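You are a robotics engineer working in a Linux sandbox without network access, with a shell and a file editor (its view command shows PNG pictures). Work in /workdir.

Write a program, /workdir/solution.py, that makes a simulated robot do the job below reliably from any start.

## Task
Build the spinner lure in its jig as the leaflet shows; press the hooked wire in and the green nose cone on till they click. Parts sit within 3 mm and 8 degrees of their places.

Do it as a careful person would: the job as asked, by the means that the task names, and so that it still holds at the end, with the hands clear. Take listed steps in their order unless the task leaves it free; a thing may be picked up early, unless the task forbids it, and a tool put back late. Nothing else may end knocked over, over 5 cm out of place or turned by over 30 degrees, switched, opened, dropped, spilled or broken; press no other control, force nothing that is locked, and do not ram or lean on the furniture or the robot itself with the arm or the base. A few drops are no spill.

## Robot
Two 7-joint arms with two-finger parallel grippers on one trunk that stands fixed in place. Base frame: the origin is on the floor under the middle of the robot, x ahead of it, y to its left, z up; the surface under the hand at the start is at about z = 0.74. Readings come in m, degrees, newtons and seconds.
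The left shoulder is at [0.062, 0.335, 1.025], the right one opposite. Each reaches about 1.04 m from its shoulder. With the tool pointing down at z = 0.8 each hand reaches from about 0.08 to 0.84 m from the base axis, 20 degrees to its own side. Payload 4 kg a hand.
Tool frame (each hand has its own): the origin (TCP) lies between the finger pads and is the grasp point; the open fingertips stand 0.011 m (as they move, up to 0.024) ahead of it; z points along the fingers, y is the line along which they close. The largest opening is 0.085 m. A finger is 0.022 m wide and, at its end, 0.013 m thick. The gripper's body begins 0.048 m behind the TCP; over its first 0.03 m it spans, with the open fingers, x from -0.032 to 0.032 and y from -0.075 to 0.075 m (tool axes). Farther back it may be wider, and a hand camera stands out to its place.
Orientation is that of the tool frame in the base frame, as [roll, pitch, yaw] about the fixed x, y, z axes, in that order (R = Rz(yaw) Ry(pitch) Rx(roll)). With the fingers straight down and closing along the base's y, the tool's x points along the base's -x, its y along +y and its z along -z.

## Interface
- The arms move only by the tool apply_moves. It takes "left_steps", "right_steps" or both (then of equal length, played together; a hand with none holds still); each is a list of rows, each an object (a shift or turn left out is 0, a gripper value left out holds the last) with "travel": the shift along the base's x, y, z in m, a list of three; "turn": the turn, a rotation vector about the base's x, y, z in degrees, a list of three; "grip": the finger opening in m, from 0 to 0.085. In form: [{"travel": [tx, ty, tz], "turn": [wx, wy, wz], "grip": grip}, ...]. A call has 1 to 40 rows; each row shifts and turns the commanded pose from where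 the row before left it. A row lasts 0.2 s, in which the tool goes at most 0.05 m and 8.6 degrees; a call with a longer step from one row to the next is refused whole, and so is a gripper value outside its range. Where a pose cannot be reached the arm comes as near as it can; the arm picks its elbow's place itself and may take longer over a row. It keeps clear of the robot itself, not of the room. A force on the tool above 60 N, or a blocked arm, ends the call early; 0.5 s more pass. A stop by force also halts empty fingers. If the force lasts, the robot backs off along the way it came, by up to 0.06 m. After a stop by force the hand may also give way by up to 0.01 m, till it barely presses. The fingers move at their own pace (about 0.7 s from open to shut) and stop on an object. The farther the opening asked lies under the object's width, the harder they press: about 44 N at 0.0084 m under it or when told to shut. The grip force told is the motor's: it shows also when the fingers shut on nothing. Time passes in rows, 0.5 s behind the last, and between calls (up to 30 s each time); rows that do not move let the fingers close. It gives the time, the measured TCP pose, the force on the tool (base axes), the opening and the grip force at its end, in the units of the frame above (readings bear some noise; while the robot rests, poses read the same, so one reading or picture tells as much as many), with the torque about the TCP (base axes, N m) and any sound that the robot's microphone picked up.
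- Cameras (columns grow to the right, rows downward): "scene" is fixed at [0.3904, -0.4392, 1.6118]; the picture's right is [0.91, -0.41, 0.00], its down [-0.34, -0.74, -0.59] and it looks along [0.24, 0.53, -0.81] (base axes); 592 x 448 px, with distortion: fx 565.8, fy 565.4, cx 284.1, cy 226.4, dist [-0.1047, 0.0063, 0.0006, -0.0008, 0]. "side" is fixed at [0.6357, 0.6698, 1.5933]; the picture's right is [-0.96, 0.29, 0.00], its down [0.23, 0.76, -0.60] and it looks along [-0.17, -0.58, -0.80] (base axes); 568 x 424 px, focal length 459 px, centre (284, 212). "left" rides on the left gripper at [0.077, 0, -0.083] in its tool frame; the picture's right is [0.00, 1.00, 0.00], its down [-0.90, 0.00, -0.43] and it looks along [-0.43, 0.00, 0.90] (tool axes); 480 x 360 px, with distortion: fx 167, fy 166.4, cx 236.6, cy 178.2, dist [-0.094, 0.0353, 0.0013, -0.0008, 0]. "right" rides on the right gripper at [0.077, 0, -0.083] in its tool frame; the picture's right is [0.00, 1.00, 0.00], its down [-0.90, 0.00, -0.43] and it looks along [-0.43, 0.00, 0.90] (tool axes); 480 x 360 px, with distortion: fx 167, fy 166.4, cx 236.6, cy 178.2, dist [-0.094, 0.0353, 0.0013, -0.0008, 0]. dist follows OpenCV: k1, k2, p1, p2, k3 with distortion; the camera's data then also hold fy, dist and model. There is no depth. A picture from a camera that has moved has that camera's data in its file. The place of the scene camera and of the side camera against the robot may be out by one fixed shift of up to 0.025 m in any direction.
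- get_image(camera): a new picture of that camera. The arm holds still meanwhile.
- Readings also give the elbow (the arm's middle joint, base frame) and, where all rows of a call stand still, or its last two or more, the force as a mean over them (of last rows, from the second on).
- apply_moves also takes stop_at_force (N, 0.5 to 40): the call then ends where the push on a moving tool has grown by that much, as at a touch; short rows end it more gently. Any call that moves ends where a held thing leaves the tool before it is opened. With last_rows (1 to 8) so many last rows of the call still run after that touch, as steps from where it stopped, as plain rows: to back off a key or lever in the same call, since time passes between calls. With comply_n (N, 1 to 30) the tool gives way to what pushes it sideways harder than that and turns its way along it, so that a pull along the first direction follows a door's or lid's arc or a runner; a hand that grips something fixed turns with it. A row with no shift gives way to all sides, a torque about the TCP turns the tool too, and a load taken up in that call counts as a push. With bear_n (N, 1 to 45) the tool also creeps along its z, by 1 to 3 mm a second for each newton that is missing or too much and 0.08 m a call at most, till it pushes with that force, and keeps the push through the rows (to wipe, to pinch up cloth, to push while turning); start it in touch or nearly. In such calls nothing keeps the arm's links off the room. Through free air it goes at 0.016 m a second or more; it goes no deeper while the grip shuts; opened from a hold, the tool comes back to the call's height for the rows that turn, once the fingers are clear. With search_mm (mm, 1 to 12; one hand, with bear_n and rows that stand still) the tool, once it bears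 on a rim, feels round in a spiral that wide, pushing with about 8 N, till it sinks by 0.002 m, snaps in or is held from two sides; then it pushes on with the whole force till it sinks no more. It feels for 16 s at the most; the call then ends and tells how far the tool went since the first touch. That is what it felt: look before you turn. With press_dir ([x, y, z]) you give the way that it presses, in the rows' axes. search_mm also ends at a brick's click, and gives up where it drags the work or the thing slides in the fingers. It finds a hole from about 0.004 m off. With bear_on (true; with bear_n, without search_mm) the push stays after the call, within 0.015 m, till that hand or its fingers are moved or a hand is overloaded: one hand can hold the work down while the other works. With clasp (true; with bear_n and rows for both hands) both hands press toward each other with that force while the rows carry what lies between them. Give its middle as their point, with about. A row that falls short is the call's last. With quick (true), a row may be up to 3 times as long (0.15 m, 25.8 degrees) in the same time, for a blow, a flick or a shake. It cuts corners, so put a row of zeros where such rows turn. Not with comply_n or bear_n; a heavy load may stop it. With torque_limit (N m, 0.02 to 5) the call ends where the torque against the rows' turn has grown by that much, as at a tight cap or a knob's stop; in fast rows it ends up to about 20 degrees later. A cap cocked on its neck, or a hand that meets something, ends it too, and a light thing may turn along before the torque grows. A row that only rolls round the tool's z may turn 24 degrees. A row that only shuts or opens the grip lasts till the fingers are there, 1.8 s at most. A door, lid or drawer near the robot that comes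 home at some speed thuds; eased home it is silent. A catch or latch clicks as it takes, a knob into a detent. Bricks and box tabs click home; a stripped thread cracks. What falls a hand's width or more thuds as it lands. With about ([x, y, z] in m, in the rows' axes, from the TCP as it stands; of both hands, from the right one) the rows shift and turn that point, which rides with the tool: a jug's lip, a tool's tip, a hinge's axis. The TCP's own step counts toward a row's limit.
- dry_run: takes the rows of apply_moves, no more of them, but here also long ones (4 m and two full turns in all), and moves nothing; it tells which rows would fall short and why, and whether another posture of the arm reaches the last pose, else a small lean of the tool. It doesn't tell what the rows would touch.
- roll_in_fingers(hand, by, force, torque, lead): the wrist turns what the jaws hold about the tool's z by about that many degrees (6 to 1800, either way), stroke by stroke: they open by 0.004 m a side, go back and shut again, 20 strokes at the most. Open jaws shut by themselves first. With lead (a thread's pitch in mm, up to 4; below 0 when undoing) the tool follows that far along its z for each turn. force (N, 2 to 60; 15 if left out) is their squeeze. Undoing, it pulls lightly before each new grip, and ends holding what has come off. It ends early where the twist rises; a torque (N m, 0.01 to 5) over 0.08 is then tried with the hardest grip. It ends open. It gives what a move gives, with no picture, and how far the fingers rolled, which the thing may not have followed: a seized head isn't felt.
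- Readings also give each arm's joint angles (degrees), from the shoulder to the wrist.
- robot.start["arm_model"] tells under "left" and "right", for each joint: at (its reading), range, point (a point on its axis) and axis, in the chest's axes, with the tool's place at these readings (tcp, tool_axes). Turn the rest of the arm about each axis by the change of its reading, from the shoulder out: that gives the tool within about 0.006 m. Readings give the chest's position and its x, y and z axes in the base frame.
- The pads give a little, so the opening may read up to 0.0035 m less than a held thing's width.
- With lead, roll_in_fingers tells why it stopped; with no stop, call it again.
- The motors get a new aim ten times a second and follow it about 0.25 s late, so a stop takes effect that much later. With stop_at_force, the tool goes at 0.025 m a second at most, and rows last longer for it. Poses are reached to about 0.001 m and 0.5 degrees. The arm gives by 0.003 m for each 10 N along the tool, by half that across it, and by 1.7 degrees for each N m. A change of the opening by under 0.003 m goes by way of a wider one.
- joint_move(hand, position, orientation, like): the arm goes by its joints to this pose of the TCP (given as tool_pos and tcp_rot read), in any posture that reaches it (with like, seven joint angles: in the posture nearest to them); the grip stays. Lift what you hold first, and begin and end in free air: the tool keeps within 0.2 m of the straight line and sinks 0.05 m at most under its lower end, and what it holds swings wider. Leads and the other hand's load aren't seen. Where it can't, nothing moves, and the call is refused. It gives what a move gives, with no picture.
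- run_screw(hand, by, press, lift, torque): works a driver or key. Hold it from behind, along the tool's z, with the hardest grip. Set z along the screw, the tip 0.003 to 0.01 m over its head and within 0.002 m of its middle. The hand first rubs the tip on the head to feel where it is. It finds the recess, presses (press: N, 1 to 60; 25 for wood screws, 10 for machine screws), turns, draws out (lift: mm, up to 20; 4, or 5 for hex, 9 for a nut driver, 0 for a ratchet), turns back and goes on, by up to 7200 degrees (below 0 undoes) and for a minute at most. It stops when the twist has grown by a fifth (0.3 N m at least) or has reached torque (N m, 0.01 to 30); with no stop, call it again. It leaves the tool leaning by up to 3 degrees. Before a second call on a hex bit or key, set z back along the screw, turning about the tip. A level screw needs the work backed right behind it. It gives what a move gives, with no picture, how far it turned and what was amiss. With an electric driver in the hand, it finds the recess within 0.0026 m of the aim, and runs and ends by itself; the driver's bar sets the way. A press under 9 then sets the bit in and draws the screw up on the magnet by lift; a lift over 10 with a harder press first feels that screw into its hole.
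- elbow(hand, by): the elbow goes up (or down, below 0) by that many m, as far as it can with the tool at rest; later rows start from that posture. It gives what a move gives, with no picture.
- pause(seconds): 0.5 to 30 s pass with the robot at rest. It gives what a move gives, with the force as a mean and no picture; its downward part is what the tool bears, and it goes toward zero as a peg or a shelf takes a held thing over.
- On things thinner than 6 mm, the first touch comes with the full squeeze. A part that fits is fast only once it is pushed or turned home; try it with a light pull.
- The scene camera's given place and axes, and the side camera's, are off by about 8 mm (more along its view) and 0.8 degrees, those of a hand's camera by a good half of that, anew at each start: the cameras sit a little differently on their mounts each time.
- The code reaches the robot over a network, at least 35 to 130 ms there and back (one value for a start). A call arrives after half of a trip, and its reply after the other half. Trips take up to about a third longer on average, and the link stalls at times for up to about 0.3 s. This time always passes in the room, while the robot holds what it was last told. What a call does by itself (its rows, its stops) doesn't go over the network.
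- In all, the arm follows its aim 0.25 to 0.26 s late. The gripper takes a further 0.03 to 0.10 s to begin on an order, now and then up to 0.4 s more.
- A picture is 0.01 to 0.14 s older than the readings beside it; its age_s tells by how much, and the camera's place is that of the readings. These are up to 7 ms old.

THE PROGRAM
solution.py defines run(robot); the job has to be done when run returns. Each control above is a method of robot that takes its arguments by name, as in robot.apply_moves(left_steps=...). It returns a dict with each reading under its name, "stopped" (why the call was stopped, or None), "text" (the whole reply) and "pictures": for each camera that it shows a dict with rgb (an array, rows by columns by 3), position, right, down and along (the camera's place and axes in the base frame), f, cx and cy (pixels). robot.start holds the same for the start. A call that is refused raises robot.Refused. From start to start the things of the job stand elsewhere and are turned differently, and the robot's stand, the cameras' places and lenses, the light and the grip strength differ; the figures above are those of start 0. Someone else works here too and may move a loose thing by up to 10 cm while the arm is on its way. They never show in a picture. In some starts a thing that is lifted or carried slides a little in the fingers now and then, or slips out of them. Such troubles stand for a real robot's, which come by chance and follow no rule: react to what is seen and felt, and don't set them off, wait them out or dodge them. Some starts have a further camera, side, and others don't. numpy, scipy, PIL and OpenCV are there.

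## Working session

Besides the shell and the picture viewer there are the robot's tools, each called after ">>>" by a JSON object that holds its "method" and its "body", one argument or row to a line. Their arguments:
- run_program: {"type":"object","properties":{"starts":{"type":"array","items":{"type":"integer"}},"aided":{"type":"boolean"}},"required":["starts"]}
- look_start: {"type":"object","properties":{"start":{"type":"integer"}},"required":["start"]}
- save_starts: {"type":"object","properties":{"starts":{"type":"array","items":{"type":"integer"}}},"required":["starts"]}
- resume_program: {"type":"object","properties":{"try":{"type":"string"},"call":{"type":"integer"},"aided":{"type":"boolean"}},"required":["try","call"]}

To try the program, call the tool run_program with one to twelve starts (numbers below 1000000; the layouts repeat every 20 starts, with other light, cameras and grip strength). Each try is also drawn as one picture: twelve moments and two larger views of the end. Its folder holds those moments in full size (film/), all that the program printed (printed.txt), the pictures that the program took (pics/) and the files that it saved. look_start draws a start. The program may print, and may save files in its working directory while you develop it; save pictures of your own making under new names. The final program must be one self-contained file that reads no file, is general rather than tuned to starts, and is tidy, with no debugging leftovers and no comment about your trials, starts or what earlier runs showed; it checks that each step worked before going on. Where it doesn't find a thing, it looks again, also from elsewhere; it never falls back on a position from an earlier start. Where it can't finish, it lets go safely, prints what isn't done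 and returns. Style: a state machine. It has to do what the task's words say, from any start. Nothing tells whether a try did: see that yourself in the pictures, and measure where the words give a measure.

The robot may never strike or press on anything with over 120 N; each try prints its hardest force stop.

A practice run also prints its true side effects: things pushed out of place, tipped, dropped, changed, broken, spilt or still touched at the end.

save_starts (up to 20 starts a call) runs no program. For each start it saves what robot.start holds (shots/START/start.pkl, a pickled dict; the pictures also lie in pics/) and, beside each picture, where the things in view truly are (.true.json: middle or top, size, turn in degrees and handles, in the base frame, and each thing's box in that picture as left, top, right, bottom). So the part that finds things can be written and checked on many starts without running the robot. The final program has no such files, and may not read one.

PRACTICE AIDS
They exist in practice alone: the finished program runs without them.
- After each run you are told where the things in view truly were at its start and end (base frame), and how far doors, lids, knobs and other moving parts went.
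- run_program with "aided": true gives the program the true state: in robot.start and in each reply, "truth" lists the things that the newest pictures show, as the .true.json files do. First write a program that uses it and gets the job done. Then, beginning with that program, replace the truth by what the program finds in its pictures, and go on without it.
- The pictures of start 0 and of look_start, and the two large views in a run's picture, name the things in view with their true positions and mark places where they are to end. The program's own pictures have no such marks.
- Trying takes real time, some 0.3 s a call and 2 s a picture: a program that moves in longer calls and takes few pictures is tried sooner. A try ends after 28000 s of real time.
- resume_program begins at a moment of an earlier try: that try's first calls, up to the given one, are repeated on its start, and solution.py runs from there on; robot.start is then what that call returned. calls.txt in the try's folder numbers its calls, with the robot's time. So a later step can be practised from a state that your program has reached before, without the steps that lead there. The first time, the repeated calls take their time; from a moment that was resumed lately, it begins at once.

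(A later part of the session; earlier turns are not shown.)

>>> {"method": "run_program", "body": {
  "starts": [97,107,114,116,117,119,120,122,123,124],
  "aided": true
}}

```text
start 97: the program ran to its end; ended at 675 s after 379 calls; force stops 0; side effects: none; picture: runs/032_start97/film.png
truly, at the start (base frame, m): lure skirt middle [0.661, 0.038, 0.762], turned -82.0 degrees; brass lure body middle [0.409, -0.104, 0.754], turned 129.0 degrees; red bead middle [0.481, -0.026, 0.756], turned -138.0 degrees; lure propeller middle [0.362, 0.057, 0.747], turned 163.0 degrees; yellow bead middle [0.595, 0.251, 0.746], turned -179.0 degrees; hooked wire middle [0.464, 0.042, 0.75], turned -59.0 degrees; nose cone middle [0.652, 0.092, 0.763], turned -112.0 degrees; lure jig middle [0.51, -0.315, 0.766], turned -90.0 degrees; lure parts board middle [0.552, 0.057, 0.761], turned -84.0 degrees
truly, at the end (base frame, m): lure skirt middle [0.512, -0.3, 0.837], turned -74.0 degrees; brass lure body middle [0.512, -0.299, 0.864], turned 174.0 degrees; red bead middle [0.512, -0.299, 0.885], turned -106.0 degrees; lure propeller middle [0.512, -0.3, 0.9], turned -89.0 degrees; yellow bead middle [0.512, -0.299, 0.913], turned -150.0 degrees; hooked wire middle [0.513, -0.311, 0.843], turned -88.0 degrees; nose cone middle [0.512, -0.3, 0.935], turned -89.0 degrees; yellow beaded hook middle [0.427, -0.608, 0.756], turned -82.0 degrees; blue beaded hook middle [0.513, -0.625, 0.756], turned -96.0 degrees; yellow rig braid middle [0.441, -0.713, 0.75]; blue rig braid middle [0.521, -0.728, 0.75]; rig parts board middle [0.52, -0.725, 0.747], turned -90.0 degrees; red beaded hook middle [0.609, -0.612, 0.756], turned -76.0 degrees; yellow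 lead weight middle [0.446, -0.797, 0.757], turned -104.0 degrees; red rig braid middle [0.608, -0.719, 0.75]; lure jig middle [0.513, -0.313, 0.766], turned -88.0 degrees
The hooked wire is in place.
The orange skirt is in place.
The brass body is in place.
The red bead is in place.
The propeller is in place.
The yellow bead is in place.
The nose cone is in place.
The lure is built.

start 107: the program ran to its end; ended at 705 s after 390 calls; force stops 0; side effects: none; picture: runs/032_start107/film.png
truly, at the start (base frame, m): lure skirt middle [0.66, 0.365, 0.753], turned -12.0 degrees; brass lure body middle [0.684, 0.184, 0.754], turned 88.0 degrees; red bead middle [0.504, 0.23, 0.756], turned 83.0 degrees; lure propeller middle [0.525, 0.052, 0.756], turned 43.0 degrees; yellow bead middle [0.488, 0.144, 0.755], turned 120.0 degrees; hooked wire middle [0.495, 0.349, 0.75], turned -174.0 degrees; nose cone middle [0.392, 0.043, 0.754], turned -1.0 degrees; lure jig middle [0.51, -0.165, 0.766], turned -90.0 degrees; lure parts board middle [0.52, 0.195, 0.761], turned -90.0 degrees; lure leaflet middle [0.802, -0.103, 0.873], turned -86.0 degrees
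truly, at the end (base frame, m): lure skirt middle [0.511, -0.152, 0.837], turned -12.0 degrees; brass lure body middle [0.511, -0.151, 0.864], turned 76.0 degrees; red bead middle [0.511, -0.151, 0.885], turned 98.0 degrees; lure propeller middle [0.511, -0.152, 0.9], turned 91.0 degrees; yellow bead middle [0.511, -0.152, 0.913], turned 135.0 degrees; hooked wire middle [0.511, -0.163, 0.843], turned -90.0 degrees; nose cone middle [0.511, -0.152, 0.935], turned 87.0 degrees; yellow beaded hook middle [0.427, -0.458, 0.756], turned -82.0 degrees; blue beaded hook middle [0.512, -0.476, 0.756], turned -96.0 degrees; yellow rig braid middle [0.44, -0.563, 0.75]; rig parts board middle [0.52, -0.575, 0.747], turned -90.0 degrees; red beaded hook middle [0.609, -0.462, 0.756], turned -76.0 degrees; yellow lead weight middle [0.446, -0.647, 0.757], turned -104.0 degrees; red rig braid middle [0.608, -0.569, 0.75]; lure jig middle [0.511, -0.165, 0.766], turned -90.0 degrees; lure parts board middle [0.52, 0.195, 0.761], turned -90.0 degrees
The hooked wire is in place.
The orange skirt is in place.
The brass body is in place.
The red bead is in place.
The propeller is in place.
The yellow bead is in place.
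The nose cone is in place.
The lure is built.

start 114: the program ran to its end; ended at 823 s after 457 calls; force stops 0; side effects: none; picture: runs/032_start114/film.png
truly, at the start (base frame, m): lure skirt middle [0.267, 0.228, 0.753], turned -77.0 degrees; brass lure body middle [0.373, 0.29, 0.754], turned -34.0 degrees; red bead middle [0.608, 0.212, 0.747], turned 85.0 degrees; lure propeller middle [0.383, -0.073, 0.749], turned 73.0 degrees; yellow bead middle [0.496, -0.084, 0.746], turned 18.0 degrees; hooked wire middle [0.282, 0.083, 0.747], turned 99.0 degrees; nose cone middle [0.497, 0.253, 0.763], turned -157.0 degrees; lure leaflet middle [0.684, -0.051, 0.873], turned -91.0 degrees; lure jig middle [0.41, -0.265, 0.766], turned -90.0 degrees; lure parts board middle [0.42, 0.095, 0.761], turned -90.0 degrees
truly, at the end (base frame, m): lure skirt middle [0.411, -0.251, 0.837], turned 14.0 degrees; brass lure body middle [0.411, -0.251, 0.864], turned -15.0 degrees; red bead middle [0.411, -0.251, 0.885], turned 70.0 degrees; lure propeller middle [0.411, -0.251, 0.9], turned 94.0 degrees; yellow bead middle [0.411, -0.252, 0.913], turned 33.0 degrees; hooked wire middle [0.411, -0.262, 0.843], turned -89.0 degrees; nose cone middle [0.411, -0.251, 0.935], turned -88.0 degrees; blue beaded hook middle [0.412, -0.576, 0.756], turned -96.0 degrees; yellow beaded hook middle [0.327, -0.558, 0.756], turned -82.0 degrees; red beaded hook middle [0.509, -0.562, 0.756], turned -76.0 degrees; yellow rig braid middle [0.34, -0.663, 0.75]; blue rig braid middle [0.42, -0.678, 0.75]; rig parts board middle [0.42, -0.675, 0.747], turned -90.0 degrees; red rig braid middle [0.508, -0.669, 0.75]; yellow lead weight middle [0.346, -0.747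, 0.757], turned -104.0 degrees; lure jig middle [0.411, -0.264, 0.766], turned -90.0 degrees
The hooked wire is in place.
The orange skirt is in place.
The brass body is in place.
The red bead is in place.
Setback: the left arm was stopped: stopped (left hand): the held thing left the tool; the commanded pose is now the measured one.
Setback: the left arm was stopped: stopped (left hand): the held thing left the tool; the commanded pose is now the measured one.
The propeller is in place.
The yellow bead is in place.
The nose cone is in place.
The lure is built.

start 116: the program ran to its end; ended at 672 s after 388 calls; force stops 0; side effects: none; picture: runs/032_start116/film.png
truly, at the start (base frame, m): lure skirt middle [0.226, 0.252, 0.753], turned -114.0 degrees; brass lure body middle [0.51, 0.001, 0.754], turned 39.0 degrees; red bead middle [0.274, 0.326, 0.747], turned 94.0 degrees; lure propeller middle [0.52, 0.059, 0.747], turned 76.0 degrees; yellow bead middle [0.349, 0.033, 0.755], turned -65.0 degrees; hooked wire middle [0.252, 0.052, 0.75], turned 105.0 degrees; nose cone middle [0.383, 0.008, 0.763], turned -135.0 degrees; lure jig middle [0.36, -0.215, 0.766], turned -90.0 degrees; red beaded hook middle [0.459, -0.512, 0.756], turned -76.0 degrees; blue beaded hook middle [0.362, -0.526, 0.756], turned -96.0 degrees; lure parts board middle [0.37, 0.145, 0.761], turned -90.0 degrees; lure leaflet middle [0.698, 0.081, 0.873], turned -75.0 degrees; red rig braid middle [0.458, -0.619, 0.75]; yellow beaded hook middle [0.277, -0.508, 0.756], turned -82.0 degrees; rig parts board middle [0.37, -0.625, 0.747], turned -90.0 degrees; blue rig braid middle [0.37, -0.628, 0.75]
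truly, at the end (base frame, m): lure skirt middle [0.36, -0.202, 0.837], turned -11.0 degrees; brass lure body middle [0.36, -0.202, 0.864], turned 74.0 degrees; red bead middle [0.36, -0.202, 0.885], turned -132.0 degrees; lure propeller middle [0.36, -0.202, 0.9], turned 91.0 degrees; yellow bead middle [0.36, -0.202, 0.913], turned -26.0 degrees; hooked wire middle [0.36, -0.213, 0.843], turned -88.0 degrees; nose cone middle [0.36, -0.202, 0.935], turned -89.0 degrees; blue beaded hook middle [0.362, -0.526, 0.756], turned -96.0 degrees; red beaded hook middle [0.459, -0.512, 0.756], turned -76.0 degrees; yellow beaded hook middle [0.277, -0.508, 0.756], turned -82.0 degrees; blue rig braid middle [0.37, -0.628, 0.75]; rig parts board middle [0.37, -0.625, 0.747], turned -90.0 degrees; red rig braid middle [0.458, -0.619, 0.75]; yellow rig braid middle [0.29, -0.613, 0.75]; yellow lead weight middle [0.296, -0.697, 0.757], turned -104.0 degrees; lure jig middle [0.36, -0.215, 0.766], turned -90.0 degrees
The hooked wire is in place.
The orange skirt is in place.
The brass body is in place.
The red bead is in place.
The propeller is in place.
The yellow bead is in place.
The nose cone is in place.
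The lure is built.

start 117: the program ran to its end; ended at 1110 s after 668 calls; force stops 0; side effects: none; picture: runs/032_start117/film.png
truly, at the start (base frame, m): lure skirt middle [0.661, 0.038, 0.762], turned -82.0 degrees; brass lure body middle [0.409, -0.104, 0.754], turned 129.0 degrees; red bead middle [0.481, -0.026, 0.756], turned -138.0 degrees; lure propeller middle [0.362, 0.057, 0.747], turned 163.0 degrees; yellow bead middle [0.595, 0.251, 0.746], turned -179.0 degrees; hooked wire middle [0.464, 0.042, 0.75], turned -59.0 degrees; nose cone middle [0.652, 0.092, 0.763], turned -112.0 degrees; lure jig middle [0.51, -0.315, 0.766], turned -90.0 degrees; lure parts board middle [0.552, 0.057, 0.761], turned -84.0 degrees
truly, at the end (base frame, m): lure skirt middle [0.511, -0.301, 0.837], turned -71.0 degrees; brass lure body middle [0.511, -0.301, 0.864], turned 166.0 degrees; red bead middle [0.511, -0.301, 0.885], turned -105.0 degrees; lure propeller middle [0.511, -0.301, 0.9], turned -88.0 degrees; yellow bead middle [0.511, -0.301, 0.913], turned -159.0 degrees; hooked wire middle [0.511, -0.312, 0.843], turned -90.0 degrees; nose cone middle [0.511, -0.302, 0.935], turned 178.0 degrees; lure jig middle [0.511, -0.314, 0.766], turned -90.0 degrees; lure parts board middle [0.552, 0.057, 0.761], turned -84.0 degrees; red beaded hook middle [0.609, -0.612, 0.756], turned -76.0 degrees; rig parts board middle [0.52, -0.725, 0.747], turned -90.0 degrees
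The hooked wire is in place.
The orange skirt is in place.
The brass body is in place.
The red bead is in place.
The propeller is in place.
The yellow bead is in place.
Setback: the left arm was stopped: stopped (left hand): the held thing left the tool; the commanded pose is now the measured one.
Setback: the left arm does not reach [ 0.51  -0.301  1.011].
Setback: the left arm does not reach [ 0.511 -0.301  1.011].
Setback: the left arm does not reach [ 0.511 -0.302  1.011].
Setback: the left arm does not reach [ 0.511 -0.301  1.011].
Setback: the left arm does not reach [ 0.511 -0.302  1.011].
Setback: the left arm does not reach [ 0.511 -0.301  1.011].
Setback: the left arm does not reach [ 0.511 -0.302  1.011].
Setback: the left arm does not reach [ 0.511 -0.301  1.011].
Setback: the left arm does not reach [ 0.511 -0.301  1.011].
Setback: the left arm does not reach [ 0.511 -0.301  1.011].
Setback: the left arm does not reach [ 0.511 -0.302  1.011].
Setback: the left arm does not reach [ 0.511 -0.302  1.011].
Setback: the left arm does not reach [ 0.511 -0.301  1.011].
Setback: the left arm does not reach [ 0.511 -0.301  1.011].
Setback: the left arm does not reach [ 0.511 -0.302  1.011].
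Setback: the left arm does not reach [ 0.511 -0.301  1.011].
Setback: the left arm does not reach [ 0.511 -0.302  1.011].
Setback: the left arm does not reach [ 0.511 -0.301  1.011].
Setback: the left arm does not reach [ 0.511 -0.302  1.011].
Setback: the left arm does not reach [ 0.511 -0.301  1.011].
Setback: the left arm does not reach [ 0.511 -0.301  1.011].
Setback: the left arm does not reach [ 0.511 -0.302  1.011].
Setback: the left arm does not reach [ 0.511 -0.301  1.011].
Not done: fitting the nose cone.

start 119: the program ran to its end; ended at 712 s after 408 calls; force stops 0; side effects: none; picture: runs/032_start119/film.png
truly, at the start (base frame, m): lure skirt middle [0.404, -0.03, 0.753], turned 84.0 degrees; brass lure body middle [0.489, 0.201, 0.763], turned 36.0 degrees; red bead middle [0.554, 0.159, 0.747], turned 45.0 degrees; lure propeller middle [0.624, 0.205, 0.747], turned -1.0 degrees; yellow bead middle [0.425, 0.021, 0.755], turned -152.0 degrees; hooked wire middle [0.315, 0.063, 0.749], turned 164.0 degrees; nose cone middle [0.256, 0.078, 0.754], turned 146.0 degrees; lure jig middle [0.41, -0.215, 0.766], turned -90.0 degrees; lure parts board middle [0.42, 0.145, 0.761], turned -90.0 degrees; lure leaflet middle [0.765, -0.039, 0.873], turned -95.0 degrees; red beaded hook middle [0.509, -0.512, 0.756], turned -76.0 degrees; blue beaded hook middle [0.412, -0.526, 0.756], turned -96.0 degrees
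truly, at the end (base frame, m): lure skirt middle [0.41, -0.202, 0.837], turned 101.0 degrees; brass lure body middle [0.41, -0.202, 0.864], turned -137.0 degrees; red bead middle [0.41, -0.202, 0.885], turned -75.0 degrees; lure propeller middle [0.41, -0.202, 0.9], turned -89.0 degrees; yellow bead middle [0.41, -0.202, 0.913], turned -122.0 degrees; hooked wire middle [0.41, -0.213, 0.843], turned -88.0 degrees; nose cone middle [0.41, -0.202, 0.935], turned -88.0 degrees; blue beaded hook middle [0.412, -0.526, 0.756], turned -96.0 degrees; yellow beaded hook middle [0.327, -0.508, 0.756], turned -82.0 degrees; red beaded hook middle [0.509, -0.512, 0.756], turned -76.0 degrees; yellow rig braid middle [0.341, -0.613, 0.75]; blue rig braid middle [0.421, -0.628, 0.75]; rig parts board middle [0.42, -0.625, 0.747], turned -90.0 degrees; yellow lead weight middle [0.346, -0.697, 0.757], turned -104.0 degrees; lure jig middle [0.41, -0.215, 0.766], turned -90.0 degrees; lure parts board middle [0.42, 0.145, 0.761], turned -90.0 degrees
The hooked wire is in place.
The orange skirt is in place.
The brass body is in place.
The red bead is in place.
The propeller is in place.
The yellow bead is in place.
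The nose cone is in place.
The lure is built.

start 120: the program ran to its end; ended at 908 s after 472 calls; force stops 0; side effects: none; picture: runs/032_start120/film.png
truly, at the start (base frame, m): lure skirt middle [0.514, 0.304, 0.762], turned -109.0 degrees; brass lure body middle [0.547, 0.376, 0.763], turned 143.0 degrees; red bead middle [0.463, 0.43, 0.747], turned 51.0 degrees; lure propeller middle [0.577, 0.426, 0.747], turned -157.0 degrees; yellow bead middle [0.542, 0.058, 0.746], turned -83.0 degrees; hooked wire middle [0.404, 0.323, 0.75], turned 66.0 degrees; nose cone middle [0.669, 0.253, 0.754], turned -156.0 degrees; lure parts board middle [0.52, 0.245, 0.761], turned -90.0 degrees; lure jig middle [0.51, -0.115, 0.766], turned -90.0 degrees
truly, at the end (base frame, m): lure skirt middle [0.513, -0.1, 0.837], turned -113.0 degrees; brass lure body middle [0.514, -0.101, 0.864], turned -105.0 degrees; red bead middle [0.513, -0.1, 0.885], turned 59.0 degrees; lure propeller middle [0.514, -0.1, 0.9], turned 87.0 degrees; yellow bead middle [0.514, -0.101, 0.913], turned -68.0 degrees; hooked wire middle [0.513, -0.111, 0.843], turned -93.0 degrees; nose cone middle [0.513, -0.1, 0.935], turned 87.0 degrees; yellow beaded hook middle [0.427, -0.408, 0.756], turned -82.0 degrees; blue beaded hook middle [0.512, -0.426, 0.756], turned -96.0 degrees; yellow rig braid middle [0.44, -0.513, 0.75]; rig parts board middle [0.52, -0.525, 0.747], turned -90.0 degrees; red beaded hook middle [0.609, -0.412, 0.756], turned -76.0 degrees; yellow lead weight middle [0.446, -0.597, 0.757], turned -104.0 degrees; red rig braid middle [0.608, -0.519, 0.75]; lure jig middle [0.513, -0.113, 0.766], turned -93.0 degrees; lure parts board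 middle [0.52, 0.245, 0.761], turned -90.0 degrees
Setback: the left arm was stopped: stopped (left hand): the held thing left the tool; the commanded pose is now the measured one.
The hooked wire is in place.
The orange skirt is in place.
The brass body is in place.
The red bead is in place.
The propeller is in place.
The yellow bead is in place.
The nose cone is in place.
The lure is built.

start 122: the program ran to its end; ended at 789 s after 448 calls; force stops 0; side effects: none; picture: runs/032_start122/film.png
truly, at the start (base frame, m): lure skirt middle [0.405, 0.281, 0.753], turned -21.0 degrees; brass lure body middle [0.463, 0.193, 0.763], turned 112.0 degrees; red bead middle [0.523, 0.246, 0.747], turned -123.0 degrees; lure propeller middle [0.482, 0.122, 0.756], turned 88.0 degrees; yellow bead middle [0.586, -0.056, 0.746], turned 74.0 degrees; hooked wire middle [0.385, 0.015, 0.752], turned -145.0 degrees; nose cone middle [0.271, 0.119, 0.763], turned -86.0 degrees; lure leaflet middle [0.715, -0.009, 0.873], turned -88.0 degrees; lure jig middle [0.41, -0.265, 0.766], turned -90.0 degrees; lure parts board middle [0.374, 0.058, 0.761], turned -90.0 degrees
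truly, at the end (base frame, m): lure skirt middle [0.41, -0.252, 0.837], turned 14.0 degrees; brass lure body middle [0.411, -0.252, 0.864], turned 173.0 degrees; red bead middle [0.41, -0.251, 0.885], turned -123.0 degrees; lure propeller middle [0.41, -0.252, 0.9], turned 92.0 degrees; yellow bead middle [0.41, -0.252, 0.913], turned -1.0 degrees; hooked wire middle [0.41, -0.263, 0.843], turned -90.0 degrees; nose cone middle [0.41, -0.252, 0.935], turned 92.0 degrees; blue beaded hook middle [0.412, -0.576, 0.756], turned -96.0 degrees; yellow beaded hook middle [0.327, -0.558, 0.756], turned -82.0 degrees; red beaded hook middle [0.509, -0.562, 0.756], turned -76.0 degrees; yellow rig braid middle [0.34, -0.663, 0.75]; blue rig braid middle [0.42, -0.678, 0.75]; rig parts board middle [0.42, -0.675, 0.747], turned -90.0 degrees; red rig braid middle [0.508, -0.669, 0.75]; yellow lead weight middle [0.346, -0.747, 0.757], turned -104.0 degrees; lure jig middle [0.41, -0.265, 0.766], turned -90.0 degrees
The hooked wire is in place.
The orange skirt is in place.
Setback: the brass body no longer lies where it was seen.
Setback: the left arm was stopped: stopped (left hand): the held thing left the tool; the commanded pose is now the measured one.
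The brass body is in place.
The red bead is in place.
The propeller is in place.
The yellow bead is in place.
The nose cone is in place.
The lure is built.

start 123: the program ran to its end; ended at 668 s after 388 calls; force stops 0; side effects: none; picture: runs/032_start123/film.png
truly, at the start (base frame, m): lure skirt middle [0.538, -0.019, 0.762], turned 43.0 degrees; brass lure body middle [0.378, 0.131, 0.754], turned -48.0 degrees; red bead middle [0.72, 0.135, 0.747], turned 40.0 degrees; lure propeller middle [0.432, 0.183, 0.756], turned -138.0 degrees; yellow bead middle [0.366, 0.083, 0.746], turned -94.0 degrees; hooked wire middle [0.601, -0.049, 0.749], turned 178.0 degrees; nose cone middle [0.36, 0.048, 0.754], turned -117.0 degrees; lure jig middle [0.51, -0.265, 0.766], turned -90.0 degrees; lure parts board middle [0.529, 0.093, 0.761], turned -88.0 degrees; lure leaflet middle [0.825, -0.134, 0.873], turned -89.0 degrees; yellow beaded hook middle [0.427, -0.558, 0.756], turned -82.0 degrees
truly, at the end (base frame, m): lure skirt middle [0.51, -0.251, 0.837], turned 58.0 degrees; brass lure body middle [0.51, -0.252, 0.864], turned -5.0 degrees; red bead middle [0.51, -0.251, 0.885], turned 27.0 degrees; lure propeller middle [0.51, -0.252, 0.9], turned -88.0 degrees; yellow bead middle [0.51, -0.251, 0.913], turned -46.0 degrees; hooked wire middle [0.51, -0.262, 0.843], turned -90.0 degrees; nose cone middle [0.51, -0.251, 0.935], turned -90.0 degrees; yellow beaded hook middle [0.427, -0.558, 0.756], turned -82.0 degrees; blue beaded hook middle [0.513, -0.575, 0.756], turned -96.0 degrees; yellow rig braid middle [0.441, -0.663, 0.75]; blue rig braid middle [0.521, -0.678, 0.75]; rig parts board middle [0.52, -0.675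, 0.747], turned -90.0 degrees; red beaded hook middle [0.609, -0.562, 0.756], turned -76.0 degrees; yellow lead weight middle [0.446, -0.747, 0.757], turned -104.0 degrees; red rig braid middle [0.608, -0.669, 0.75]; lure jig middle [0.51, -0.264, 0.766], turned -90.0 degrees
The hooked wire is in place.
The orange skirt is in place.
The brass body is in place.
The red bead is in place.
The propeller is in place.
The yellow bead is in place.
The nose cone is in place.
The lure is built.

start 124: the program ran to its end; ended at 852 s after 467 calls; force stops 0; side effects: none; picture: runs/032_start124/film.png
truly, at the start (base frame, m): lure skirt middle [0.568, 0.237, 0.753], turned -2.0 degrees; brass lure body middle [0.364, 0.116, 0.763], turned -128.0 degrees; red bead middle [0.426, 0.162, 0.756], turned 111.0 degrees; lure propeller middle [0.27, 0.312, 0.747], turned 83.0 degrees; yellow bead middle [0.492, 0.082, 0.755], turned -21.0 degrees; hooked wire middle [0.519, 0.322, 0.751], turned -116.0 degrees; nose cone middle [0.62, 0.093, 0.754], turned 43.0 degrees; lure jig middle [0.41, -0.165, 0.766], turned -90.0 degrees; lure parts board middle [0.42, 0.195, 0.761], turned -90.0 degrees; lure leaflet middle [0.798, 0.029, 0.873], turned -87.0 degrees
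truly, at the end (base frame, m): lure skirt middle [0.411, -0.15, 0.837], turned 31.0 degrees; brass lure body middle [0.411, -0.15, 0.864], turned -101.0 degrees; red bead middle [0.411, -0.15, 0.885], turned 130.0 degrees; lure propeller middle [0.411, -0.15, 0.9], turned 90.0 degrees; yellow bead middle [0.411, -0.15, 0.913], turned -30.0 degrees; hooked wire middle [0.412, -0.161, 0.843], turned -90.0 degrees; nose cone middle [0.411, -0.15, 0.935], turned -86.0 degrees; blue beaded hook middle [0.412, -0.476, 0.756], turned -96.0 degrees; yellow beaded hook middle [0.327, -0.458, 0.756], turned -82.0 degrees; red beaded hook middle [0.509, -0.462, 0.756], turned -76.0 degrees; yellow rig braid middle [0.341, -0.563, 0.75]; blue rig braid middle [0.421, -0.578, 0.75]; rig parts board middle [0.42, -0.575, 0.747], turned -90.0 degrees; red rig braid middle [0.508, -0.569, 0.75]; lure jig middle [0.412, -0.163, 0.766], turned -90.0 degrees; blue lead weight middle [0.42, -0.672, 0.757], turned -80.0 degrees
Setback: the left hand has no proper hold of the hooked wire.
Setback: the left hand has no proper hold of the hooked wire.
The hooked wire is in place.
Setback: the fingers met something over the orange skirt.
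The orange skirt is in place.
The brass body is in place.
The red bead is in place.
The propeller is in place.
The yellow bead is in place.
The nose cone is in place.
The lure is built.
```

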